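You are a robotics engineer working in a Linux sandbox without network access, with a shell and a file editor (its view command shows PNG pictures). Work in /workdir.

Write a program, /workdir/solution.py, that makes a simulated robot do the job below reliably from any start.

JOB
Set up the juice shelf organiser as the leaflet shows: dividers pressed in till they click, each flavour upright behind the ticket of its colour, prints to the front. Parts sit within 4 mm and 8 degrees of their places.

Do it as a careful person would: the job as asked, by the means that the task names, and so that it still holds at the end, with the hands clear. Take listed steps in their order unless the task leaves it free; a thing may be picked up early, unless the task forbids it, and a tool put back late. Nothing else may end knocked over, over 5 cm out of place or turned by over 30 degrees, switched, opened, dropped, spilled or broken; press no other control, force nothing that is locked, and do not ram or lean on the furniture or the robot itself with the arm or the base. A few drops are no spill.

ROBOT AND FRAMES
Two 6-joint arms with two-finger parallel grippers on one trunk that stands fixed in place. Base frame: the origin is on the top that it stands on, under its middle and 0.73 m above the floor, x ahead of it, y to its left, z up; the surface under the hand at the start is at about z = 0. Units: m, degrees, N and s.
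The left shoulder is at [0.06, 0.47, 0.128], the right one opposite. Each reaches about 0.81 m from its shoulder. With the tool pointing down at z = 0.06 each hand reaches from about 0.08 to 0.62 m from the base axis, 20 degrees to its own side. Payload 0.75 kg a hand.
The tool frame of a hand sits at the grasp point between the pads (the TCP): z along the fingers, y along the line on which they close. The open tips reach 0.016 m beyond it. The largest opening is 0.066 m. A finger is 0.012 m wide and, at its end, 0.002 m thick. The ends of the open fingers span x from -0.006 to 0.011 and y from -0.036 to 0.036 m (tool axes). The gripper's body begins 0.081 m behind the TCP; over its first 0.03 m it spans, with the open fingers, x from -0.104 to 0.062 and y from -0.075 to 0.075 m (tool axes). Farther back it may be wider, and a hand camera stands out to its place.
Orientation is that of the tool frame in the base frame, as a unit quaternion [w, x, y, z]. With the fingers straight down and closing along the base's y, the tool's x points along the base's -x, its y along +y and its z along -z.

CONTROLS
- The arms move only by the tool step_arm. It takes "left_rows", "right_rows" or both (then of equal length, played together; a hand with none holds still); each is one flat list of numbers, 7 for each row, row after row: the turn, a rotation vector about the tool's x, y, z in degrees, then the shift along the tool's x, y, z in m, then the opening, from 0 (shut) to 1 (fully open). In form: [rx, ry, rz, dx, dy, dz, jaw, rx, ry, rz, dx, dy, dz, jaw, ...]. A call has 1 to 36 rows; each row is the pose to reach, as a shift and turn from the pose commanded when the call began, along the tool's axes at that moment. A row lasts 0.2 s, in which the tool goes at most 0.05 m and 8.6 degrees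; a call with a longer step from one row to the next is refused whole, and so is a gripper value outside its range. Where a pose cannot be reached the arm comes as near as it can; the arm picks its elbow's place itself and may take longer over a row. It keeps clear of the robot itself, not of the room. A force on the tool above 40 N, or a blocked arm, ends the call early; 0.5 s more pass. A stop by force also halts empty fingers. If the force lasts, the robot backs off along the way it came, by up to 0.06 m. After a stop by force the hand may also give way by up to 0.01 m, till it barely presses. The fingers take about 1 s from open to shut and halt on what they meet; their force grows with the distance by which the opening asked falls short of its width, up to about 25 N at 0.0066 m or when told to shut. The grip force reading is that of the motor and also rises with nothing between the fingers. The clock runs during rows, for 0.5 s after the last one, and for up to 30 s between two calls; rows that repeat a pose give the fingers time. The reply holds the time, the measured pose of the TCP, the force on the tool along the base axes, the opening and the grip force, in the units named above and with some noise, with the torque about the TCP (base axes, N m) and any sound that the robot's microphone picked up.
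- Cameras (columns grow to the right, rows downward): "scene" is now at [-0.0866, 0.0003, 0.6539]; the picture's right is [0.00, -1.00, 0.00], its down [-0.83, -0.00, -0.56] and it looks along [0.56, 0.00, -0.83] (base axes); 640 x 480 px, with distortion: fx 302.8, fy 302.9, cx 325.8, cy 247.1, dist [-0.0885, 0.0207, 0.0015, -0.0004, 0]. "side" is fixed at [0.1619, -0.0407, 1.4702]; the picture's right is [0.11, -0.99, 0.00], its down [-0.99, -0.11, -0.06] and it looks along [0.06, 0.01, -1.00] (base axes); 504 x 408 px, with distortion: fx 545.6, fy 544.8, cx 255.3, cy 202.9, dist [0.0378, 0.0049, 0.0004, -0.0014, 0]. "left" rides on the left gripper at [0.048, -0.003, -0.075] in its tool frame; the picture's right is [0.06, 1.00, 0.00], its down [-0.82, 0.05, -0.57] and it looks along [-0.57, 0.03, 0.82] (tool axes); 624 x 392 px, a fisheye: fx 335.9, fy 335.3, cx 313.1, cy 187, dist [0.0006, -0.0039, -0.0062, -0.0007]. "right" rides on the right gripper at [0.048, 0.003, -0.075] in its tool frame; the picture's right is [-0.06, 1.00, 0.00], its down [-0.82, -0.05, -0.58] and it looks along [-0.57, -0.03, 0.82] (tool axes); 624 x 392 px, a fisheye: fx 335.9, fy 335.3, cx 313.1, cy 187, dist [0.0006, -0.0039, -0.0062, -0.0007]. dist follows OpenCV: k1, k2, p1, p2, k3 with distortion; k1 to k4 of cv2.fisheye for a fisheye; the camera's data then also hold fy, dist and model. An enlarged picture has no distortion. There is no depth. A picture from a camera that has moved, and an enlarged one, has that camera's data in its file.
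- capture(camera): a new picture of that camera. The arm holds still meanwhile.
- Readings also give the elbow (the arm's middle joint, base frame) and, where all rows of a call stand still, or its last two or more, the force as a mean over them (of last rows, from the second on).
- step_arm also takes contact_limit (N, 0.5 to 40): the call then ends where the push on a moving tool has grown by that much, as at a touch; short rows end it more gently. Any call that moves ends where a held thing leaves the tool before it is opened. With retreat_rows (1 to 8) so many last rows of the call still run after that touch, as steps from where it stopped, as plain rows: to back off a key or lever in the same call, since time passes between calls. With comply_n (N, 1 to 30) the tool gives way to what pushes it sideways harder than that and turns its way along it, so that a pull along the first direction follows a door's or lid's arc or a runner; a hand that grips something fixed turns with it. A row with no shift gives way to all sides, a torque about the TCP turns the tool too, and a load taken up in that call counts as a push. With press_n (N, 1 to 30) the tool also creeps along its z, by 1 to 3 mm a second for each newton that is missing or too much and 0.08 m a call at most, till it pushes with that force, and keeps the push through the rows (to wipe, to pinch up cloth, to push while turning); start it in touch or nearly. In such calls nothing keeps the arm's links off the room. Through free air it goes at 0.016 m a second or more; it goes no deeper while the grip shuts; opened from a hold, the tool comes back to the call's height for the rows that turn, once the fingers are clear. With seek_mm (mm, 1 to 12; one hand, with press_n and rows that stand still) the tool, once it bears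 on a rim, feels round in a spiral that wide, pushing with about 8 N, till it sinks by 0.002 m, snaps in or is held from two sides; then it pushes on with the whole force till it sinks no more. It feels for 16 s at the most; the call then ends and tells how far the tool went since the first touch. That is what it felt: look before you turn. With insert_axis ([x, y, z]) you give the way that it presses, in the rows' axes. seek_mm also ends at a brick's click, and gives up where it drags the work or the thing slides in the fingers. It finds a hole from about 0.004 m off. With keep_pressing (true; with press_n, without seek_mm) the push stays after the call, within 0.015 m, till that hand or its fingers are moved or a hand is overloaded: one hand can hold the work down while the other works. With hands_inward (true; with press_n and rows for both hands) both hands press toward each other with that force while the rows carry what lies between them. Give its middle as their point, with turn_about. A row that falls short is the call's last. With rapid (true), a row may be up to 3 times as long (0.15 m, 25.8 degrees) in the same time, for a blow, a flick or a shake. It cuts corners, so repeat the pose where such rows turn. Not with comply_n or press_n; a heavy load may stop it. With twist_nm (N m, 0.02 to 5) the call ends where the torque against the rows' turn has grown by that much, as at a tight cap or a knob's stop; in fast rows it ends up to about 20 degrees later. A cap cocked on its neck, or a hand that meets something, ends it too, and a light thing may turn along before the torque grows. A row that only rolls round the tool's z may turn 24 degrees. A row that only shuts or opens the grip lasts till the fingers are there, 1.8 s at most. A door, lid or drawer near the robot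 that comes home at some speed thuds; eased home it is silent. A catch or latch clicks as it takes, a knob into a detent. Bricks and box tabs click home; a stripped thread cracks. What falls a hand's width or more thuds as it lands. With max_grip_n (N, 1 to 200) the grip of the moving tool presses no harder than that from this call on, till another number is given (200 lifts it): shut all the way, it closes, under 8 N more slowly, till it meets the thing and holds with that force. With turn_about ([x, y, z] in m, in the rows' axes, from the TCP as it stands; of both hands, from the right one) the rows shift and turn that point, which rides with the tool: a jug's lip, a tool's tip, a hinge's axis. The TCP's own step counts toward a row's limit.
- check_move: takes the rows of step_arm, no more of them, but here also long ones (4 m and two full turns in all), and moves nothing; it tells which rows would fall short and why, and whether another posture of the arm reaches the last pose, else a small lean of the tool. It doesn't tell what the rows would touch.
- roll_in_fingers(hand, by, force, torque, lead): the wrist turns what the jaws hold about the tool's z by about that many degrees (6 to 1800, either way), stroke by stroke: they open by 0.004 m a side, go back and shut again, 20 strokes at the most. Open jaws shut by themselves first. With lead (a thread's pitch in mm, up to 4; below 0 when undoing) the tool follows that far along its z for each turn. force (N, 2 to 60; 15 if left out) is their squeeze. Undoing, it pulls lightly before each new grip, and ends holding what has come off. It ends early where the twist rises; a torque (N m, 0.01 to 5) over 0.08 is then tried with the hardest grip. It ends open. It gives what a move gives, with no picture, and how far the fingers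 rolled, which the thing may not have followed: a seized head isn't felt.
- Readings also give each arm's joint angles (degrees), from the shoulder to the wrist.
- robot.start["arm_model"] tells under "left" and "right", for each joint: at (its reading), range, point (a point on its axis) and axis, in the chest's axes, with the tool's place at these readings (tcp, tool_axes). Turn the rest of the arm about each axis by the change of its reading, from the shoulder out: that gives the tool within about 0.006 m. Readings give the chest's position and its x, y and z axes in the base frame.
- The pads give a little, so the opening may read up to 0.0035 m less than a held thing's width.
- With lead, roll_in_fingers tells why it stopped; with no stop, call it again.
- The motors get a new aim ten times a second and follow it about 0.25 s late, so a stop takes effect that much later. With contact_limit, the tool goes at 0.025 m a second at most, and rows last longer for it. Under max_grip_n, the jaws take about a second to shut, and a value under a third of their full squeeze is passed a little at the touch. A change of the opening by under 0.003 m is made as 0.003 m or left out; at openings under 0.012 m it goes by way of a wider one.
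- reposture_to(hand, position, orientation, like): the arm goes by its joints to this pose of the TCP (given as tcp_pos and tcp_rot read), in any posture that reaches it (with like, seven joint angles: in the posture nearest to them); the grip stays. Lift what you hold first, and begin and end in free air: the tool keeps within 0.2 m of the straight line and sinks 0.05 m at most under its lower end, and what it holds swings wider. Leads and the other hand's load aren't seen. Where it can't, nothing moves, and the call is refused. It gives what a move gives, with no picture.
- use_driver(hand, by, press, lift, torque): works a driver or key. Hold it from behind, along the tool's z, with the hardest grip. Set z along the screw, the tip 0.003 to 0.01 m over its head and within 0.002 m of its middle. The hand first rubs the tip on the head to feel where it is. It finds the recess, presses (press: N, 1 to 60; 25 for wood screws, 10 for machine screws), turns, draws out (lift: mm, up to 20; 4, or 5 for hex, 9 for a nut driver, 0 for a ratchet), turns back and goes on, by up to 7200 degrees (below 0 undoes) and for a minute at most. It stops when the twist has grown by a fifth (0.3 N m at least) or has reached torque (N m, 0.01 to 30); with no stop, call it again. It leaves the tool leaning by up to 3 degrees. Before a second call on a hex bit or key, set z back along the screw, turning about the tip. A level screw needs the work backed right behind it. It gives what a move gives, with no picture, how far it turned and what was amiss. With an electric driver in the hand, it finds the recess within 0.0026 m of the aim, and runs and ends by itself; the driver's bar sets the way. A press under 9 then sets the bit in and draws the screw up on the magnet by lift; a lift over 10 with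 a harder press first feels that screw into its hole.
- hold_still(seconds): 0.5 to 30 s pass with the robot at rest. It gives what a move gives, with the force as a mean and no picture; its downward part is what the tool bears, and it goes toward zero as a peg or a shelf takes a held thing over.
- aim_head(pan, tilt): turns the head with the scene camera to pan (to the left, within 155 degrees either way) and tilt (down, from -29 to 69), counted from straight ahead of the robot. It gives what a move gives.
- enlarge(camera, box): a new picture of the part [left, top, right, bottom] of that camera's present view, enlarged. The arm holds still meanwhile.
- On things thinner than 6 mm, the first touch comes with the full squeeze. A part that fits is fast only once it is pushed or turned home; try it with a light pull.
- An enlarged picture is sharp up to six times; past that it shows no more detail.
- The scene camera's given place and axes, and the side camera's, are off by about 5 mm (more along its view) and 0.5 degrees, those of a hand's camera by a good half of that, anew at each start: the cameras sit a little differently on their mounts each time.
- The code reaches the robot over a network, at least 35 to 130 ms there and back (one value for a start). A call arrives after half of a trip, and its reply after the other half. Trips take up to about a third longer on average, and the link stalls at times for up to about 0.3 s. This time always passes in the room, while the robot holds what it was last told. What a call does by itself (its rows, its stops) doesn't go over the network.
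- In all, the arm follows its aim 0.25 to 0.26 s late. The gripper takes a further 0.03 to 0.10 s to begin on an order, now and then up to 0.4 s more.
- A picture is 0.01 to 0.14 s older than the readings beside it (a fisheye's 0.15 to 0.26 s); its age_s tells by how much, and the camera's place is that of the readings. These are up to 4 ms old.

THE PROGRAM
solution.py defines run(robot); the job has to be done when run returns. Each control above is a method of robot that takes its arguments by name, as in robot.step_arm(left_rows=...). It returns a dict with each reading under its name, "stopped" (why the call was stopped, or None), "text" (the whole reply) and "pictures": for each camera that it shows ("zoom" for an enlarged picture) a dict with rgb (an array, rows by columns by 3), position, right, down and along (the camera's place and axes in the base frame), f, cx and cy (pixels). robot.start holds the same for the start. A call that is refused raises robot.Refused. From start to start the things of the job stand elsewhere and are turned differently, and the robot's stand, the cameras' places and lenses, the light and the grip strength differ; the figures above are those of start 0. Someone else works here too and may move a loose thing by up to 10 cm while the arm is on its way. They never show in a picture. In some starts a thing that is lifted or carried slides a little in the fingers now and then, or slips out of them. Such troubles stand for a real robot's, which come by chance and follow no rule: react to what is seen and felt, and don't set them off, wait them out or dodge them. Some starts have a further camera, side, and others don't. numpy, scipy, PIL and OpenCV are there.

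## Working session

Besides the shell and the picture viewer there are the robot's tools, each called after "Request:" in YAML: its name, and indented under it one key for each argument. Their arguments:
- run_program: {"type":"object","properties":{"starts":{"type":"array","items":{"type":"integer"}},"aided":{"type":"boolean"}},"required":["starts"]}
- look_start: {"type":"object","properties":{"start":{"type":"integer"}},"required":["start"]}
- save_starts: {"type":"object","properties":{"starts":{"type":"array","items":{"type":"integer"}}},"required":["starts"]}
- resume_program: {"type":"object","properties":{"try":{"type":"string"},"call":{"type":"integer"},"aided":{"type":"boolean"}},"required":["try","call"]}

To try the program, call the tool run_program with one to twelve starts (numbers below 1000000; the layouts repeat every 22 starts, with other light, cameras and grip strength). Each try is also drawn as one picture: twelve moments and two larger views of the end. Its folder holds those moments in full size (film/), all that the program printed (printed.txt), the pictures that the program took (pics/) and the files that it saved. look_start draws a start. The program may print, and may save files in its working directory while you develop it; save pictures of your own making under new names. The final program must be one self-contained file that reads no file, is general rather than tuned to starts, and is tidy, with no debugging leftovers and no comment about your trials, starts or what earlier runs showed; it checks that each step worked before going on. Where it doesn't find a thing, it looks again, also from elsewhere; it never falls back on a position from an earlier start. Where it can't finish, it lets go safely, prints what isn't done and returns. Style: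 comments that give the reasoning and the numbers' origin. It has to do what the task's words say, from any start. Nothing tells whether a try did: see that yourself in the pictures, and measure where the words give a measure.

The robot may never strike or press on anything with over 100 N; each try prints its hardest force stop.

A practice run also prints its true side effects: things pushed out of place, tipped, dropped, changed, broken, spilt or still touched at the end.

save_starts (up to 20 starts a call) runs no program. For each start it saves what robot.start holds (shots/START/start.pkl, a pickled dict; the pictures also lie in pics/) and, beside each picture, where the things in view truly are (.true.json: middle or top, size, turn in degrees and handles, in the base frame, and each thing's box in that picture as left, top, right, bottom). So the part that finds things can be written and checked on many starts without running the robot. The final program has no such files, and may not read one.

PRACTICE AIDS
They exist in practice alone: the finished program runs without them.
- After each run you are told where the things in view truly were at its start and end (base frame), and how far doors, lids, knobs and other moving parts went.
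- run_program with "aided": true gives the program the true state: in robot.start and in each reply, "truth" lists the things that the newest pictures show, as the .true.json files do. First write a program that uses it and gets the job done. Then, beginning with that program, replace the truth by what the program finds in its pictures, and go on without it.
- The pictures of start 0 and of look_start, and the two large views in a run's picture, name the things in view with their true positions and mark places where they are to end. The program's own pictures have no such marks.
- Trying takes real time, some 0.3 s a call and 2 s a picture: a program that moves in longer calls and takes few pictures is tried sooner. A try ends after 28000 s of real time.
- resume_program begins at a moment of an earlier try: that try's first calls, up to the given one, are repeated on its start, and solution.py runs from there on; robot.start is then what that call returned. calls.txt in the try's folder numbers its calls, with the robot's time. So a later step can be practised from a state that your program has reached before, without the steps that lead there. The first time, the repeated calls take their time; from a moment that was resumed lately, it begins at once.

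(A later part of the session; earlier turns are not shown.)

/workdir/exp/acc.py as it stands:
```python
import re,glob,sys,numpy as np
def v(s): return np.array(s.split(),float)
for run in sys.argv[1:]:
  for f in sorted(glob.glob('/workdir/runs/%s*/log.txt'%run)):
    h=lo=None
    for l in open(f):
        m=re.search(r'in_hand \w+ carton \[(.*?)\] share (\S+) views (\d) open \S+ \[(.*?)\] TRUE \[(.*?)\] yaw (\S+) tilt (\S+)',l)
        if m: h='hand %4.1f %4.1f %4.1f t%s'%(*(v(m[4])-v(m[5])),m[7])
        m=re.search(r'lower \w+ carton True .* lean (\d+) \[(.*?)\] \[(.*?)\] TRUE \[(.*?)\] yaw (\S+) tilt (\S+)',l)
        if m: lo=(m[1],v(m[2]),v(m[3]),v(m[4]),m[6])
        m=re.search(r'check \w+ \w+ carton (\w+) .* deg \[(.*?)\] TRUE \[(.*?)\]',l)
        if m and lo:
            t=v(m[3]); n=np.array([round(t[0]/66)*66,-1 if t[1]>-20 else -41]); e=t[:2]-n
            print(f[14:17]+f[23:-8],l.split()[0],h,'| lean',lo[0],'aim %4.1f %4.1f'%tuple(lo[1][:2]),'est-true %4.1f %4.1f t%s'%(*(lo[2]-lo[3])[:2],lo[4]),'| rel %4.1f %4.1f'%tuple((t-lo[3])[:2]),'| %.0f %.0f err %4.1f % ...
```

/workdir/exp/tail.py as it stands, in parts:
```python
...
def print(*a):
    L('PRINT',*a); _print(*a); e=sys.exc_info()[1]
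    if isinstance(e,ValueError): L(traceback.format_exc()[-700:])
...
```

Request:
run_program:
  starts: [43,44,45,47]
  aided: true

```text
start 43: the program ran to its end; ended at 1414 s after 611 calls; force stops 0; side effects: none; picture: runs/034_start43/film.png
truly, at the start (base frame, m): lane deck middle [0.368, 0.048, 0.008], turned -93.0 degrees; back stop middle [0.539, 0.338, 0.016], turned 123.0 degrees; back stop middle [0.352, 0.34, 0.044], turned -64.0 degrees; back stop middle [0.332, 0.261, 0.044], turned 93.0 degrees; guava shelf ticket middle [0.252, 0.311, 0.031], turned -90.0 degrees; litchi shelf ticket middle [0.253, 0.461, 0.031], turned -90.0 degrees; orange shelf ticket middle [0.252, 0.386, 0.031], turned -90.0 degrees; guava drink carton middle [0.315, -0.294, 0.068], turned -13.0 degrees; litchi drink carton middle [0.225, -0.299, 0.068], turned 92.0 degrees; orange drink carton middle [0.17, -0.173, 0.06], turned 164.0 degrees; guava drink carton middle [0.427, -0.475, 0.024], turned -32.0 degrees; litchi drink carton middle [0.521, -0.056, 0.019], turned 176.0 degrees; orange drink carton middle [0.513, -0.295, 0.068], turned -58.0 degrees; lane divider middle [0.423, 0.49, 0.034], turned -90.0 degrees; lane divider middle [0.422, 0.454, 0.034], turned -90.0 degrees; lane divider middle [0.422, 0.418, 0.034], turned -90.0 degrees
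truly, at the end (base frame, m): lane deck middle [0.223, -0.006, 0.008], turned -176.0 degrees; back stop middle [0.16, -0.046, 0.042], turned -175.0 degrees; back stop middle [0.226, -0.041, 0.042], turned -175.0 degrees; back stop middle [0.292, -0.036, 0.042], turned -176.0 degrees; guava shelf ticket middle [0.284, 0.065, 0.027], turned -176.0 degrees; litchi shelf ticket middle [0.219, 0.06, 0.027], turned -176.0 degrees; orange shelf ticket middle [0.153, 0.055, 0.027], turned -176.0 degrees; guava drink carton middle [0.29, 0.001, 0.076], turned -175.0 degrees; litchi drink carton middle [0.225, -0.005, 0.076], turned -175.0 degrees; orange drink carton middle [0.159, -0.01, 0.076], turned -176.0 degrees; guava drink carton middle [0.289, 0.041, 0.076], turned -177.0 degrees; litchi drink carton middle [0.221, 0.037, 0.076], turned -176.0 degrees; orange drink carton middle [0.154, 0.032, 0.076], turned -176.0 degrees; lane divider middle [0.125, -0.013, 0.03], turned -176.0 degrees; lane divider middle [0.191, -0.008, 0.03], turned -175.0 degrees; lane divider middle [0.256, -0.003, 0.03], turned -176.0 degrees
The organiser is set up.
calls 611 robot 1412 s wall 2548 s mem 628 MB

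start 44: the program ran to its end; ended at 1360 s after 622 calls; force stops 0; side effects: none; picture: runs/034_start44/film.png
truly, at the start (base frame, m): lane deck middle [0.378, 0.015, 0.008], turned 37.0 degrees; back stop middle [0.321, 0.454, 0.044], turned 106.0 degrees; back stop middle [0.451, 0.158, 0.014], turned 35.0 degrees; back stop middle [0.32, 0.297, 0.045], turned 70.0 degrees; guava shelf ticket middle [0.266, 0.273, 0.031], turned -90.0 degrees; litchi shelf ticket middle [0.265, 0.423, 0.031], turned -90.0 degrees; orange shelf ticket middle [0.265, 0.348, 0.031], turned -90.0 degrees; guava drink carton middle [0.114, -0.2, 0.06], turned -117.0 degrees; litchi drink carton middle [0.279, -0.282, 0.068], turned -147.0 degrees; orange drink carton middle [0.262, -0.361, 0.068], turned 76.0 degrees; guava drink carton middle [0.374, -0.386, 0.068], turned 38.0 degrees; litchi drink carton middle [0.493, -0.357, 0.068], turned 26.0 degrees; orange drink carton middle [0.444, -0.262, 0.068], turned -56.0 degrees; lane divider middle [0.435, 0.454, 0.034], turned -90.0 degrees; lane divider middle [0.435, 0.418, 0.034], turned -90.0 degrees; lane divider middle [0.435, 0.382, 0.034], turned -90.0 degrees
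truly, at the end (base frame, m): lane deck middle [0.247, 0.011, 0.008], turned 167.0 degrees; back stop middle [0.239, -0.024, 0.042], turned 167.0 degrees; back stop middle [0.175, -0.009, 0.042], turned 167.0 degrees; back stop middle [0.303, -0.039, 0.042], turned 167.0 degrees; guava shelf ticket middle [0.326, 0.06, 0.027], turned 167.0 degrees; litchi shelf ticket middle [0.263, 0.076, 0.027], turned 167.0 degrees; orange shelf ticket middle [0.198, 0.091, 0.027], turned 167.0 degrees; guava drink carton middle [0.321, 0.036, 0.076], turned 167.0 degrees; litchi drink carton middle [0.248, 0.013, 0.076], turned 167.0 degrees; orange drink carton middle [0.184, 0.025, 0.076], turned 167.0 degrees; guava drink carton middle [0.312, -0.003, 0.076], turned 167.0 degrees; litchi drink carton middle [0.257, 0.051, 0.076], turned 167.0 degrees; orange drink carton middle [0.194, 0.067, 0.076], turned 166.0 degrees; lane divider middle [0.151, 0.033, 0.03], turned 167.0 degrees; lane divider middle [0.215, 0.018, 0.03], turned 167.0 degrees; lane divider middle [0.279, 0.003, 0.03], turned 167.0 degrees
The organiser is set up.
calls 622 robot 1360 s wall 1808 s mem 659 MB

start 45: the program ran to its end; ended at 1437 s after 698 calls; force stops 1, the hardest at 42 N; side effects: none; picture: runs/034_start45/film.png
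truly, at the start (base frame, m): lane deck middle [0.32, 0.041, 0.008], turned -61.0 degrees; back stop middle [0.471, 0.161, 0.014], turned 8.0 degrees; back stop middle [0.344, 0.497, 0.036], turned 119.0 degrees; back stop middle [0.327, 0.419, 0.044], turned 66.0 degrees; guava shelf ticket middle [0.266, 0.272, 0.031], turned -88.0 degrees; litchi shelf ticket middle [0.261, 0.422, 0.031], turned -88.0 degrees; orange shelf ticket middle [0.264, 0.347, 0.031], turned -88.0 degrees; guava drink carton middle [0.14, -0.096, 0.024], turned -26.0 degrees; litchi drink carton middle [0.31, -0.376, 0.068], turned -68.0 degrees; orange drink carton middle [0.135, -0.342, 0.024], turned -16.0 degrees; guava drink carton middle [0.42, -0.4, 0.068], turned 52.0 degrees; litchi drink carton middle [0.501, -0.381, 0.068], turned -36.0 degrees; orange drink carton middle [0.361, -0.221, 0.068], turned -91.0 degrees; lane divider middle [0.43, 0.457, 0.034], turned -88.0 degrees; lane divider middle [0.431, 0.421, 0.034], turned -88.0 degrees; lane divider middle [0.433, 0.385, 0.034], turned -88.0 degrees
truly, at the end (base frame, m): lane deck middle [0.241, 0.036, 0.008], turned -170.0 degrees; back stop middle [0.182, -0.01, 0.042], turned -170.0 degrees; back stop middle [0.312, 0.012, 0.042], turned -170.0 degrees; back stop middle [0.247, 0.001, 0.042], turned -170.0 degrees; guava shelf ticket middle [0.295, 0.112, 0.027], turned -170.0 degrees; litchi shelf ticket middle [0.23, 0.101, 0.027], turned -170.0 degrees; orange shelf ticket middle [0.165, 0.09, 0.027], turned -170.0 degrees; guava drink carton middle [0.3, 0.086, 0.076], turned -171.0 degrees; litchi drink carton middle [0.234, 0.076, 0.076], turned -170.0 degrees; orange drink carton middle [0.15, -0.344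, 0.022], turned 74.0 degrees; guava drink carton middle [0.306, 0.047, 0.076], turned -171.0 degrees; litchi drink carton middle [0.24, 0.035, 0.076], turned -169.0 degrees; orange drink carton middle [0.176, 0.024, 0.076], turned -169.0 degrees; lane divider middle [0.143, 0.019, 0.03], turned -170.0 degrees; lane divider middle [0.208, 0.03, 0.03], turned -170.0 degrees; lane divider middle [0.273, 0.041, 0.03], turned -170.0 degrees
Looking again: the right hand has met something
Looking again: the right hand has met something
Looking again: can't settle on a grip for the orange carton
Looking again: can't settle on a grip for the orange carton
Looking again: can't settle on a grip for the orange carton
Looking again: stopped in row 3 (right hand): the force on the tool passed its limit at 42 N (the readings are from after the stop); the commanded pose is now the measured one
Looking again: the right hand has met something
Looking again: can't settle on a grip for the orange carton
Looking again: can't settle on a grip for the orange carton
Not done: front orange carton
calls 698 robot 1437 s wall 1872 s mem 689 MB

start 47: the program ran to its end; ended at 1528 s after 683 calls; force stops 0; side effects: none; picture: runs/034_start47/film.png
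truly, at the start (base frame, m): lane deck middle [0.308, -0.088, 0.008], turned 3.0 degrees; back stop middle [0.544, 0.274, 0.018], turned -144.0 degrees; back stop middle [0.408, 0.136, 0.044], turned 179.0 degrees; back stop middle [0.335, 0.207, 0.044], turned -139.0 degrees; guava shelf ticket middle [0.247, 0.155, 0.031], turned -76.0 degrees; litchi shelf ticket middle [0.211, 0.3, 0.031], turned -76.0 degrees; orange shelf ticket middle [0.229, 0.227, 0.031], turned -76.0 degrees; guava drink carton middle [0.278, -0.353, 0.068], turned -28.0 degrees; litchi drink carton middle [0.121, -0.281, 0.06], turned -34.0 degrees; orange drink carton middle [0.321, -0.411, 0.027], turned 168.0 degrees; guava drink carton middle [0.37, -0.305, 0.068], turned 20.0 degrees; litchi drink carton middle [0.449, -0.411, 0.068], turned 151.0 degrees; orange drink carton middle [0.495, -0.278, 0.068], turned -81.0 degrees; lane divider middle [0.369, 0.37, 0.034], turned -76.0 degrees; lane divider middle [0.378, 0.335, 0.034], turned -76.0 degrees; lane divider middle [0.386, 0.3, 0.034], turned -76.0 degrees
truly, at the end (base frame, m): lane deck middle [0.223, -0.018, 0.008], turned 176.0 degrees; back stop middle [0.154, -0.049, 0.042], turned 176.0 degrees; back stop middle [0.287, -0.058, 0.042], turned 176.0 degrees; back stop middle [0.221, -0.053, 0.042], turned 176.0 degrees; guava shelf ticket middle [0.294, 0.043, 0.027], turned 176.0 degrees; litchi shelf ticket middle [0.227, 0.048, 0.027], turned 176.0 degrees; orange shelf ticket middle [0.162, 0.052, 0.027], turned 176.0 degrees; guava drink carton middle [0.292, 0.02, 0.076], turned 174.0 degrees; litchi drink carton middle [0.225, 0.024, 0.076], turned 175.0 degrees; orange drink carton middle [0.16,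 0.028, 0.076], turned 175.0 degrees; guava drink carton middle [0.289, -0.022, 0.076], turned 175.0 degrees; litchi drink carton middle [0.223, -0.018, 0.076], turned 176.0 degrees; orange drink carton middle [0.156, -0.012, 0.076], turned 176.0 degrees; lane divider middle [0.124, -0.011, 0.03], turned -4.0 degrees; lane divider middle [0.19, -0.016, 0.03], turned -4.0 degrees; lane divider middle [0.256, -0.02, 0.03], turned 176.0 degrees
The organiser is set up.
calls 683 robot 1526 s wall 2058 s mem 656 MB
```

```bash
cd /workdir; python3 exp/acc.py 034; ./ev 034_start45 | cut -c1-170 | tail -32
```

```text
03443 345 hand  0.6  1.0 -0.3 t0 | lean 10 aim -0.1 -1.6 est-true  1.0  1.4 t0 | rel  0.0  0.0 | -66 -1 err -1.3 -1.3 = 1.8 T
03443 375 hand  0.9  0.3 -0.4 t1 | lean 0 aim  1.6  1.1 est-true  0.1 -0.8 t1 | rel  0.1  1.0 | 0 -1 err  1.1  1.9 = 2.2 F
03443 408 hand  0.9  0.7  0.4 t0 | lean 1 aim -1.7 -0.7 est-true  0.8 -0.4 t0 | rel  0.0  0.0 | 0 -1 err -2.1  0.1 = 2.1 T
03443 433 hand  0.9 -0.1 -0.4 t2 | lean 2 aim -1.1 -1.0 est-true  0.4  0.0 t0 | rel  0.0  0.0 | 66 -1 err -1.9  0.5 = 2.0 T
03443 497 hand  0.6  1.7 -0.9 t1 | lean 21 aim -1.6  1.0 est-true  1.5 -0.2 t0 | rel -0.1 -1.0 | -66 -41 err -3.1 -1.3 = 3.4 T
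03443 569 hand  0.6  1.3 -0.3 t1 | lean 11 aim -0.5 -1.2 est-true  0.7  0.9 t1 | rel  0.1  1.0 | 0 -41 err -1.0 -2.0 = 2.2 T
03443 598 hand  0.1  1.4 -1.6 t1 | lean 0 aim  0.4 -0.8 est-true  0.5  0.7 t1 | rel  0.1  1.0 | 66 -41 err  0.2 -1.7 = 1.7 T
03444 392 hand  0.6  0.7 -0.6 t0 | lean 20 aim -0.2 -0.7 est-true  0.5 -0.1 t0 | rel  0.0  0.0 | -66 -1 err -0.5  0.0 = 0.5 T
03444 417 hand  0.7 -0.3 -0.3 t0 | lean 10 aim -0.6 -2.3 est-true -0.2  0.4 t0 | rel  0.0  0.0 | 0 -1 err -0.5 -1.2 = 1.3 T
03444 451 hand  0.9 -0.2 -0.8 t1 | lean 11 aim -1.4 -2.6 est-true  0.2 -0.3 t0 | rel -0.3  0.9 | 66 -1 err -1.5  1.5 = 2.1 T
03444 487 hand  1.1 -0.1 -0.6 t0 | lean 20 aim  0.6  0.0 est-true  0.6  0.0 t0 | rel -1.2  0.8 | -66 -41 err -0.5  0.0 = 0.5 T
03444 527 hand  0.2  0.3 -3.2 t0 | lean 20 aim -1.0  0.3 est-true  0.4  1.0 t0 | rel  0.0  0.0 | 0 -41 err -1.3 -2.4 = 2.7 F
03444 552 hand  0.7 -0.2 -0.4 t0 | lean 0 aim -0.3  0.4 est-true  0.1 -0.4 t0 | rel  0.0  0.0 | 0 -41 err -0.7 -0.2 = 0.7 T
03444 609 hand  0.0  0.3 -1.1 t1 | lean 21 aim -1.7 -0.9 est-true  0.8  1.4 t0 | rel  0.0  0.0 | 66 -41 err -1.8 -1.6 = 2.4 T
03445 365 hand  0.2  0.3  0.1 t1 | lean 31 aim -0.0 -0.9 est-true -0.6 -1.3 t0 | rel  0.0  0.0 | -66 -1 err  0.1  1.5 = 1.5 T
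03445 397 hand  0.2  0.2 -1.1 t1 | lean 10 aim  0.4  0.7 est-true -0.9 -0.6 t0 | rel  1.0 -0.2 | 0 -1 err  1.2  1.8 = 2.2 T
03445 427 hand  0.1  0.5 -1.2 t1 | lean 10 aim  0.3  1.0 est-true -0.7 -0.6 t0 | rel  0.0  0.0 | 66 -1 err  0.1  1.5 = 1.5 T
03445 475 hand -0.7 -0.6 -2.5 t0 | lean 20 aim -0.9  1.3 est-true  1.0 -1.0 t0 | rel  0.2  1.0 | -66 -41 err -0.8  2.0 = 2.2 T
03445 503 hand  0.4  0.2  0.3 t0 | lean 21 aim  0.3 -0.2 est-true  0.1 -0.7 t0 | rel  0.1  1.0 | 0 -41 err -0.1  0.4 = 0.4 T
03447 466 hand  0.2 -0.9 -1.3 t0 | lean 10 aim  1.0 -0.3 est-true -0.3  1.4 t1 | rel -1.0 -0.1 | -66 -1 err -0.1  0.4 = 0.4 T
03447 498 hand -0.2  0.9 -0.6 t1 | lean 1 aim  0.1  0.2 est-true -0.1 -0.1 t0 | rel  0.0  0.0 | 0 -1 err  0.0  1.0 = 1.0 T
03447 533 hand -0.4  0.7 -1.5 t6 | lean 6 aim  1.2 -2.4 est-true  0.5  0.8 t1 | rel  1.0  0.1 | 66 -1 err  1.3 -0.3 = 1.3 T
03447 577 hand  1.4 -0.2  0.1 t0 | lean 21 aim  0.6 -0.3 est-true  0.5 -0.3 t0 | rel  0.1 -1.0 | -66 -41 err -0.2 -1.7 = 1.7 T
03447 609 hand -0.1 -0.4 -1.4 t1 | lean 11 aim  1.5 -1.1 est-true -0.1 -0.3 t1 | rel  0.0  0.0 | 0 -41 err  0.9 -1.0 = 1.3 T
03447 670 hand  0.3 -0.1 -1.4 t1 | lean 11 aim  0.6 -1.0 est-true -0.1  0.0 t0 | rel  0.0  0.0 | 66 -41 err  0.1 -0.5 = 0.5 T
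365  check back guava True 1.5 mm 0.9 [-66.7 -0.5] TRUE [-65.9 0.5]
397  check back litchi True 2.8 mm 1.0 [0.5 1.2] TRUE [1.2 0.8]
427  check back orange True 1.8 mm 1.2 [66.6 0.6] TRUE [66.1 0.5]
475  check front guava True 1.7 mm 0.4 [-66.1 -39.5] TRUE [-66.8 -39.0]
503  check front litchi True 1.9 mm 0.8 [1.0 -40.9] TRUE [-0.1 -40.6]
508  : the right hand has met something
529  : the right hand has met something
554  : can't settle on a grip for the orange
577  : can't settle on a grip for the orange
625  STOPPED step_arm stopped in row 3 (right hand): the force on the tool passed its limit at 42 N (the readings are fr
625  : stopped in row 3 (right hand): the force on the tool passed its limit at 42 N (the readings are from after the st
639  search [('orange', '[148.7 -345.1]', '88', '0.61')] 0
698  Not done: front orange
```

```bash
cd /workdir; cat src/f_arm.py
```

```text
# ------------------------------------------------------------------ the arms
# Joint angles are counted as the right arm reads them: waist, shoulder, elbow, forearm roll, wrist bend, tool roll.

UPPER, FORE, HAND = np.array([0.06, 0, 0.3]), 0.3, 0.2  # link lengths, from robot.start["arm_model"]
FULL_OPENING = 66 * MM
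PADS = np.array([3.5, 0, 13]) * MM  # where the fingertips bear, in the tool's frame
# The joints' ranges less a few degrees.  The elbow and the wrist stay bent, since they are singular when straight.
LOW, HIGH = np.radians([(-170, -98, 22, -168, 12, -171), (170, 66, 168, 168, 120, 171)])


class Trouble(Exception):
    """A step didn't work out; the table has to be looked at again."""


def links(q):
    """The poses of the upper arm, the forearm, the wrist and the tool, from the shoulder."""
    waist = turn(EZ, q[0])
    upper = waist @ turn(EY, q[1])
    fore = upper @ pose(rot(EY * q[2]), UPPER)
    wrist = fore @ pose(rot(EZ * q[3]), FORE * EZ) @ pose(rot(EY * q[4])) @ shift(z=HAND)
    return upper, fore, wrist, wrist @ turn(EZ, q[5])


def joints_for(T):
    """The joint angles that put the tool at a pose, or at each of an array of poses, from the shoulder.
    Out of reach, the elbow comes out straight."""
    x, y, z = (T[..., k, 3] - HAND * T[..., k, 2] for k in range(3))
    upper, slant = math.hypot(*UPPER), math.atan2(UPPER[0], UPPER[2])
    bend = np.arccos(np.clip((x * x + y * y + z * z - upper ** 2 - FORE ** 2) / (2 * upper * FORE), -1, 1))
    waist = np.arctan2(y, x)
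    pitch = np.arctan2(np.hypot(x, y), z) - np.arctan2(FORE * np.sin(bend), upper + FORE * np.cos(bend)) + bend
    cw, sw, cp, sp = (f(a)[..., None] for a in (waist, pitch) for f in (np.cos, np.sin))
    # The rows of the tool's orientation in the forearm's frame.
    outward = cw * T[..., 0, :3] + sw * T[..., 1, :3]
    u, v, w = cp * outward - sp * T[..., 2, :3], cw * T[..., 1, :3] - sw * T[..., 0, :3], sp * outward + cp * T[..., 2, :3]
    return np.stack([waist, pitch - bend - slant, bend + slant, np.arctan2(v[..., 2], u[..., 2]),
                     np.arccos(np.clip(w[..., 2], -1, 1)), np.arctan2(w[..., 1], -w[..., 0])], -1)


def loads(q, payload=0.0):
    """The moments of the links' weights on each joint, in kg m."""
    upper, fore, wrist, tool = links(q)
    elbow, centre = fore[:3, 3], apply(tool, -HAND * EZ)
    masses = ((elbow / 2, 0.8), ((elbow + centre) / 2, 0.8), (apply(tool, (-0.02, 0, -0.11)), 0.9),
              (tool[:3, 3], payload))
    hinges = ((0 * EZ, EZ), (0 * EZ, upper[:3, 1]), (elbow, upper[:3, 1]), (centre, fore[:3, 2]),
              (centre, wrist[:3, 1]), (centre, tool[:3, 2]))
    out = np.zeros(6)
    for k, (point, axis) in enumerate(hinges):
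        lever = sum(mass * (place - point) for place, mass in masses[min(max(k - 1, 0), 2):])
        out[k] = lever[0] * axis[1] - lever[1] * axis[0]
    return out


def filled_in(path, step):
    return np.vstack([np.linspace(a, b, 2 + int(np.abs(b - a).max() / step))[:-1] for a, b in zip(path, path[1:])] +
                     [path[-1]])


def paced(path, speed):
    """The joint angles for each row along a path, at up to `speed` m/s and easing in and out."""
    fine = filled_in(path, 4 * DEG)
    tools = [links(q)[3] for q in fine]
    # In rows of 0.2 s; turning is paced as if the tool swung a point 0.27 m away.
    along = np.r_[0, np.cumsum([max(d, 0.27 * a) / (0.2 * speed) + 1e-9 for d, a in map(apart, tools, tools[1:])])]
    count = math.ceil(along[-1]) + 3
    pace = np.minimum(np.minimum(np.arange(1, count + 1) / 2, (np.arange(count, 0, -1) / 4) ** 1.5), 1)
    stops = along[-1] * np.cumsum(pace) / pace.sum()
    return np.array([np.interp(stops, along, column) for column in fine.T]).T


def hand_bodies(T, opening):
    fingers = [Body(FINGERS[side], T @ shift(y=side * opening / 2)) for side in (-1, 1)]
    return fingers + [Body(PALM, T, margin=3 * MM)]


class Arm:
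    """One arm: where its tool truly is for given readings, and how to bring the readings to wanted values."""
    # How far the motors give under a moment (per kg m), and half of the dead band that friction makes.
    SAG = np.radians([0, 1.7, 0.85, 4, 4, 10])
    BAND = np.radians([0.12, 0.95, 0.4, 0.13, 0.2, 0.2])
    # Spreads of the unknowns: the joints' zeros, the shoulder's place and lean, the links' bending, the tool's seat.
    SPREAD = np.r_[[3 * DEG] * 6, 12 * MM, 12 * MM, 4 * MM, [0.3 * DEG] * 2, [0.8 * DEG] * 4, [MM] * 3, [0.3 * DEG] * 2]

    def __init__(self, robot, hand):
        self.robot, self.hand, self.side = robot, hand, 1 if hand == "left" else -1
        self.shoulder = shift(*np.add(robot.start["arm_model"][hand]["point"][1], robot.start["chest position"]))
        self.errors, self.sightings = np.zeros(len(self.SPREAD)), []
        self.local = np.eye(4)  # what the last picture showed the model to be off by
        self.camera_error = np.eye(4)
        self.jaw, self.clicked = 1.0, False
        self.held = self.grip = None
        self.way_out = []  # poses that lead back into free air
        self.lead = np.c_[np.zeros(6), self.BAND]  # for each joint: a steady offset, and the dead band
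        self.doubt = np.array([np.diag([(0.3 * band) ** 2] * 2) for band in self.BAND])
        self.way = np.zeros(6)
        self.take(robot.start)
        self.aim, self.in_step = self.read, False
        self.fisheye = robot.start["pictures"][hand]
        self.fisheye_mount = inv(self.read) @ camera_pose(self.fisheye)

    def take(self, reply):
        self.reply = reply
        self.clicked |= any(line.startswith("heard") and ("snap" in line or "click" in line)
                            for line in reply["text"].splitlines())
        self.read = pose(Rotation.from_quat(np.roll(reply[self.hand + "_tcp_rot"], -1)).as_matrix(),
                         reply[self.hand + "_tcp_pos"])
        self.q = joints_for(inv(self.shoulder) @ self.read)
        self.opening = reply[self.hand + "_gripper_width"]

    # -- the model

    def parts(self, errors=None):
        e = self.errors if errors is None else errors
        base = self.shoulder @ pose(rot((e[9], e[10], 0)), e[6:9])
        return base, e[:6], np.r_[0, e[11:15], 0], pose(rot((e[18], e[19], 0)), e[15:18])

    def modelled(self, q, errors=None):
        base, zeros, bending, seat = self.parts(errors)
        return base @ links(q + zeros + bending * loads(q))[3] @ seat

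    def tool_at(self, q):
        return self.local @ self.modelled(q)

    @property
    def T(self):
        return self.tool_at(self.q)

    def joints(self, T):
        """The readings at which the tool is truly at T, or None if they are out of range."""
        base, zeros, bending, seat = self.parts()
        true = joints_for(inv(self.local @ base) @ T @ inv(seat))
        q = true - zeros - bending * loads(true - zeros)
        return q if (q >= LOW).all() and (q <= HIGH).all() and true[2] > LOW[2] - 3 * DEG else None

    def spare(self, poses):
        """For an array of the tool's poses, about how far the joints are from the ends of their ranges."""
        base, zeros, _, _ = self.parts()
        true = joints_for(inv(base) @ poses)
        return np.minimum(np.minimum(true - zeros - LOW, HIGH - true + zeros).min(-1), true[..., 2] - LOW[2] + 3 * DEG)

    def learn(self, q, T, covariance):
        """Adds a sighting of the tool at T for the readings q, and fits the model to all sightings."""
        floor = np.diag([0.25 * MM] * 3 + [0.08 * DEG] * 3) ** 2  # what the model can't describe
        self.sightings.append((q, T, np.linalg.cholesky(np.linalg.inv(covariance + floor)).T))

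        def misfit(x):
            return np.concatenate([x] + [W @ between(T, self.modelled(q, x * self.SPREAD)) for q, T, W in self.sightings])

        self.errors = least_squares(misfit, self.errors / self.SPREAD, loss="soft_l1", f_scale=2, max_nfev=12).x * self.SPREAD
        self.local = np.eye(4)

    def arm_bodies(self, q):
        base, zeros, _, _ = self.parts()
        return [Body(shape, base @ T, margin=8 * MM) for shape, T in zip((UPPER_ARM, FOREARM, WRIST), links(q + zeros))]

    def bodies(self):
        """All of the arm as it is now, with its pedestal and what it holds."""
        pedestal = Body(PEDESTAL, shift(*self.parts()[0][:2, 3]), margin=3 * MM)
        load = [self.load.at(self.T @ self.load.T)] if self.held else []
        return [pedestal] + self.arm_bodies(self.q) + hand_bodies(self.T, self.opening) + load

    @property
    def load(self):
        """What it holds, in the tool's frame."""
        return self.held and self.held.at(inv(self.grip.tool))

    # -- moving

    def aim_for(self, q, way, push=0.0):
        """The pose to command so that the joints come to rest at q, having moved the given way (-1 to 1).
        A push (N) counts as a load that pulls up.  Merely aiming lower would shove outward with half of it."""
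        payload = (0.2 if self.held and self.held.shape is CARTON else 0.0) - push / 9.81
        return self.shoulder @ links(q - self.SAG * loads(q, payload) + self.lead[:, 0] + self.lead[:, 1] * way)[3]

    def play(self, aims, **options):
        """Commands the poses, one to a row, and returns why it was stopped, if it was."""
        steps = [self.aim]
        for T in aims:
            d = between(steps[-1], T)
            count = math.ceil(max(np.linalg.norm(d[:3]) / 0.048, np.linalg.norm(d[3:]) / (8.3 * DEG), 1))
            steps += [nudge(T, d * (k + 1 - count) / count) for k in range(count)]
        for first in range(1, len(steps), 36):
            moves = [inv(self.aim) @ T for T in steps[first:first + 36]]
            rows = [float(x) for D in moves for x in (*rotvec(D) / DEG, *D[:3, 3], self.jaw)]
            self.take(self.robot.step_arm(**{self.hand + "_rows": rows}, **options))
            self.aim = steps[first + len(moves) - 1]
            if self.reply["stopped"]:
                # The robot has changed its commanded pose by an unknown amount; the readings are the best guess.
                self.way = np.zeros(6)
                self.aim, self.in_step = self.aim_for(self.q, self.way), False
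                self.doubt[:, 0, 0] += self.BAND ** 2
                return self.reply["stopped"]
        return None

    def reposture(self, q):
        """Goes by the joints, which also makes the robot's commanded pose known again."""
        self.lead[:, 0], self.way = 0, np.zeros(6)
        T = self.aim_for(q, self.way)
        like = np.insert(np.degrees(q) * [-self.side, 1, 1, -self.side, 1, -self.side], 2, 0)
        self.take(self.robot.reposture_to(hand=self.hand, position=T[:3, 3].tolist(), like=like.tolist(),
                                          orientation=np.roll(Rotation.from_matrix(T[:3, :3]).as_quat(), 1).tolist()))
        self.aim, self.in_step = T, not self.reply["stopped"]

    def follow(self, *legs, speed=0.18, free=True, push=None):
        """Moves along paths of joint angles.  Each joint is led by its dead band while it moves, and let go to the
        band's middle at the end, or it would creep on.  In free air the lead is learned from where it ends.
        With a push (N) the tool isn't let go, but ends bearing straight down that hard."""
        start, aims, last = self.q, [], self.q
        for q in [q for leg, first in zip(legs, [start] + [leg[-1] for leg in legs]) for q in paced([first, *leg], speed)]:
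            self.way, last = np.clip(self.way + (q - last) / (0.03 * DEG), -1, 1), q
            aims.append(self.aim_for(q, self.way))
        way = self.way
        if push is None:
            self.way = np.zeros(6)
            aims += aims[-1:] * 2 + [self.aim_for(last, self.way)]
        else:
            aims += [self.aim_for(last, way, push * share) for share in (0.25, 0.5, 0.75, 1, 1)]
        stopped = self.play(aims)
        if stopped:
            raise Trouble(stopped)
        for k in np.flatnonzero(np.abs(way) > 0.99) if free else ():
            self.doubt[k, 0, 0] += (self.BAND[k] * min(0.25, 0.06 + 0.5 * np.abs(last - start).max())) ** 2
            h = np.array([1, way[k]])
            gain = self.doubt[k] @ h / (h @ self.doubt[k] @ h + (0.02 * DEG + 0.04 * self.BAND[k]) ** 2)
            self.lead[k] += gain * np.clip(last[k] - self.q[k], -self.BAND[k], self.BAND[k])
            self.lead[k, 1] = np.clip(self.lead[k, 1], 0.3 * self.BAND[k], 1.8 * self.BAND[k])
            self.doubt[k] -= np.outer(gain, h @ self.doubt[k])

    def line(self, T, start=None):
        """The joint path of a straight move to T, or None if some of it is out of reach."""
        start = self.T if start is None else start
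        d = between(start, T)
        count = 1 + int(max(np.linalg.norm(d[:3]) / 0.012, np.linalg.norm(d[3:]) / (6 * DEG)))
        path = [self.joints(nudge(start, d * (k + 1) / count)) for k in range(count)]
        if any(q is None for q in path) or np.abs(np.diff(path, axis=0)).max(initial=0) > 40 * DEG:
            return None
        return path

    def go(self, *poses, **options):
        """Straight moves from pose to pose."""
        legs = [self.line(T, start) for start, T in zip((self.T,) + poses, poses)]
        if not all(legs):
            raise Trouble(f"the {self.hand} arm can't reach")
        self.follow(*legs, **options)

    def edge_to(self, T):
        """A straight move in among things.  Friction hides a touch from the force reading, so it goes by stages and
        ends if the tool stays behind when told twice.  The arm gives 1 mm to 1.4 N, so that builds up 30 N at most."""
        start, d = self.T, between(self.T, T)
        count = 1 + int(np.linalg.norm(d[:3]) / 0.014)
        for k in range(count):
            stage = nudge(start, d * (k + 1) / count)
            for _ in range(2):
                self.go(stage, speed=0.04)
                if between(self.T, stage)[:3] @ unit(d[:3]) < 6 * MM:
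                    break
            else:
                raise Trouble(f"the {self.hand} hand has met something")

    def settle(self, T, within=MM):
        """Corrects the tool's place till the readings put it at T; height counts half.  Each move scatters by
        about 0.6 mm, so there is no use in asking for less."""
        for _ in range(4):
            d, q = between(self.T, T), self.joints(T)
            if q is None or np.linalg.norm(d[:3] * [1, 1, 0.5]) < within and np.linalg.norm(d[3:]) < 0.5 * DEG:
                break
            self.follow([q], speed=0.05)

    def fingers(self, opening, newtons=200):
        self.jaw = float(np.clip(opening / FULL_OPENING, 0, 1))
        self.play([self.aim] * 2, max_grip_n=newtons)

    # -- its camera

    def picture(self, point=None, radius=0.0):
        """An enlarged picture around a point, or of the widest square.  Its rig is the tool, as the model has it."""
        height, width = self.fisheye["rgb"].shape[:2]
        middle, half = np.array([width, height]) / 2, height / 2
        if point is not None:
            c = apply(inv(self.T @ self.camera_error @ self.fisheye_mount), point)
            # In a fisheye, the distance from the middle of the picture is the angle from its axis.
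            middle = (unit(c[:2]) * math.atan2(math.hypot(*c[:2]), c[2]) * self.fisheye["f"] +
                      [self.fisheye["cx"], self.fisheye["cy"]])
            half = np.clip(math.atan2(radius, np.linalg.norm(c)) * self.fisheye["f"], 60, half)
        zoom = self.robot.enlarge(camera=self.hand, box=box_around(middle, half, half, width, height))["pictures"]["zoom"]
        # The joints creep, and the camera's place is a fresh reading of them.
        self.q = joints_for(inv(self.shoulder) @ camera_pose(zoom) @ inv(self.fisheye_mount))
        return View(zoom["rgb"], zoom["f"], (zoom["cx"], zoom["cy"]), Rig(self.modelled(self.q)),
                    self.camera_error @ self.fisheye_mount)


def box_around(middle, half_width, half_height, width, height):
    u, v = np.clip(middle, (half_width, half_height), (width - half_width, height - half_height))
    return [round(float(x)) for x in (u - half_width, v - half_height, u + half_width, v + half_height)]
```

```bash
cd /workdir; ./lg 034_start45 503 700 | cut -c1-190 | head -70; ls runs/034_start45/dbg | awk -F_ '$1>=500' | tr '\n' ' '
```

```text
503 1166  sight 0.64 2
503 1166  check front litchi carton True 1.9 mm 0.8 deg [1.0 -40.9 76.8] TRUE [-0.1 -40.6 76.0] yaw 0 tilt 0
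505 1174  look_at orange carton [0.8 1.2 -0.5 0.4 -1.4 -0.5] share 0.82
505 1174 grip right orange carton [136.7 -343.7 23.2] at [0.0 0 64.0] w 37 lean 30 open 55
508 1178  gripped 55.0 [-1.4 -0.7 -54.5 0.3 0.3 0.2]
508 1178 PRINT Looking again: the right hand has met something
522 1185 survey missing []
524 1195  look_at orange carton [-0.1 -1.9 3.5 -0.1 -0.2 3.4] share 0.81
526 1197  look_at orange carton [-0.2 0.2 0 0 -0.2 -0.4] share 0.81
526 1197 grip right orange carton [132.9 -344.3 22.5] at [0.0 0 64.0] w 37 lean 31 open 55
529 1200  gripped 55.0 [8.9 9.6 -54.5 -2.2 -3.4 -1.4]
529 1200 PRINT Looking again: the right hand has met something
543 1209 survey missing []
545 1217  look_at orange carton [-0.2 1.5 -3.3 0.1 0.4 -2.7] share 0.92
548 1226  look_at orange carton [0.2 -1.0 3.3 -0.1 -0.5 2.0] share 0.83
550 1228  look_at orange carton [0.4 -0.5 0 0.1 0.2 1.9] share 0.82
552 1232  look_at orange carton [-2.5 0.9 0 0 0.7 -4.0] share 0.84
554 1235  look_at orange carton [-0.8 0.4 1.6 0.2 2.7 0.5] share 0.80
554 1235 PRINT Looking again: can't settle on a grip for the orange carton
567 1244 survey missing []
569 1253  look_at orange carton [2.9 0.1 -4.2 -0.3 -3.0 0.3] share 0.92
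571 1256  look_at orange carton [0.2 0.4 -0.6 0 -0.2 -0.3] share 0.91
573 1259  look_at orange carton [0.2 -0.6 -0.2 -0.3 -0.2 0] share 0.89
575 1262  look_at orange carton [-0.2 -0.3 0.8 0.4 0.5 0.2] share 0.89
577 1264  look_at orange carton [0.9 -0.1 -0.5 -0.5 -0.7 -0.1] share 0.86
577 1264 PRINT Looking again: can't settle on a grip for the orange carton
590 1266 survey missing []
592 1270  look_at orange carton [-0.3 0.7 0.4 0.1 0.1 -0.2] share 0.86
595 1274  look_at orange carton [0.0 -0.1 -0.1 0 -0.1 0] share 0.87
598 1282  look_at orange carton [0 0.3 3.6 0.9 2.9 -0.4] share 0.58
600 1286  look_at orange carton [0.0 -1.0 -3.7 -1.1 -2.6 0.9] share 0.87
602 1288  look_at orange carton [0.1 0.4 0 0.1 -0.1 -0.5] share 0.85
602 1288 PRINT Looking again: can't settle on a grip for the orange carton
615 1290 survey missing []
618 1296  look_at orange carton [-0.1 -0.1 0 0 0 0] share 0.85
621 1302  look_at orange carton [-1.5 1.0 2.6 0.6 1.2 -0.7] share 0.75
623 1305  look_at orange carton [0.2 -0.2 -6.3 -0.1 -0.9 1.4] share 0.75
625 1309 STOPPED step_arm stopped in row 3 (right hand): the force on the tool passed its limit at 42 N (the readings are from after the sto
625 1309 PRINT Looking again: stopped in row 3 (right hand): the force on the tool passed its limit at 42 N (the readings are from after the
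639 1315  search [('orange carton', '[148.7 -345.1 24.8]', '88', '0.61')] 0
639 1315 survey missing []
641 1324  look_at orange carton [-1.9 0.4 -3.0 0.2 -2.2 -1.1] share 0.90
644 1334  look_at orange carton [1.1 -2.2 3.8 -0.3 -1.1 4.3] share 0.80
644 1334 grip right orange carton [147.4 -346.7 20.4] at [0.0 0 64.0] w 37 lean 22 open 55
647 1338  gripped 55.2 [2.1 3.7 -44.2 -0.9 0.6 0]
647 1338 PRINT Looking again: the right hand has met something
661 1348 survey missing []
663 1356  look_at orange carton [-1.0 2.5 -3.9 0.4 1.1 -4.2] share 0.84
665 1364  look_at orange carton [-1.2 -2.2 4.4 -0.1 1.4 4.9] share 0.80
667 1367  look_at orange carton [0.5 1.4 -1.2 -0.2 -2.0 -5.6] share 0.85
669 1370  look_at orange carton [1.5 -0.7 1.0 0 0.8 2.3] share 0.82
671 1373  look_at orange carton [0.9 -1.8 -0.2 -0.1 -0.4 5.0] share 0.79
671 1373 PRINT Looking again: can't settle on a grip for the orange carton
684 1381 survey missing []
686 1392  look_at orange carton [-2.9 3.3 -1.0 0 -0.1 -9.2] share 0.83
689 1401  look_at orange carton [1.6 -0.2 -1.8 0 0.8 3.2] share 0.90
692 1410  look_at orange carton [1.5 -1.1 3.4 0.1 0.3 0.8] share 0.77
694 1419  look_at orange carton [-1.4 1.7 -3.7 -0.1 -0.6 -1.2] share 0.91
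697 1429  look_at orange carton [1.7 -1.3 3.8 0.1 0.7 -0.5] share 0.78
697 1429 PRINT Looking again: can't settle on a grip for the orange carton
698 1437 PRINT Not done: front orange carton
0503_check.pkl 0503_check0.jpg 0503_check1.jpg 0505_at.pkl 0505_at0.jpg 0522_survey.pkl 0522_survey0.jpg 0524_at.pkl 0524_at0.jpg 0526_at.pkl 0526_at0.jpg 0543_survey.pkl 0543_survey0.jpg 0545_at.pkl 0545_at0.jpg 0548_at.pkl 0548_at0.jpg 0550_at.pkl 0550_at0.jpg 0552_at.pkl 0552_at0.jpg 0554_at.pkl 0554_at0.jpg 0567_survey.pkl 0567_survey0.jpg 0569_at.pkl 0569_at0.jpg 0571_at.pkl 0571_at0.jpg 0573_at.pkl 0573_at0.jpg 0575_at.pkl 0575_at0.jpg 0577_at.pkl 0577_at0.jpg 0590_survey.pkl 0590_survey0.jpg 0592_at.pkl 0592_at0.jpg 0595_at.pkl 0595_at0.jpg 0598_at.pkl 0598_at0.jpg 0600_at.pkl 0600_at0.jpg 0602_at.pkl 0602_at0.jpg 0615_survey.pkl 0615_survey0.jpg 0618_at.pkl 0618_at0.jpg 0621_at.pkl 0621_at0.jpg 0623_at.pkl 0623_at0.jpg 0639_survey.pkl 0639_survey0.jpg 0641_at.pkl 0641_at0.jpg 0644_at.pkl 0644_at0.jpg 0661_survey.pkl 0661_survey0.jpg 0663_at.pkl 0663_at0.jpg 0665_at.pkl 0665_at0.jpg 0667_at.pkl 0667_at0.jpg 0669_at.pkl 0669_at0.jpg 0671_at.pkl 0671_at0.jpg 0684_survey.pkl 0684_survey0.jpg 0686_at.pkl 0686_at0.jpg 0689_at.pkl 0689_at0.jpg 0692_at.pkl 0692_at0.jpg 0694_at.pkl 0694_at0.jpg 0697_at.pkl 0697_at0.jpg 
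```

```bash
cd /workdir; python3 - <<'E'
import cv2,numpy as np
d='/workdir/runs/034_start45/'
ims=[cv2.imread(d+'dbg/%s_at0.jpg'%n) for n in ('0505','0554','0623')]
ims=[cv2.resize(i,(480,480)) for i in ims]
import glob
fs=sorted(glob.glob(d+'film/*.png')); print(fs[-4:])
cv2.imwrite('/workdir/v/a.jpg',np.hstack(ims))
E
```

```text
['/workdir/runs/034_start45/film/08_899s.png', '/workdir/runs/034_start45/film/09_1051s.png', '/workdir/runs/034_start45/film/10_1244s.png', '/workdir/runs/034_start45/film/11_1437s.png']
```

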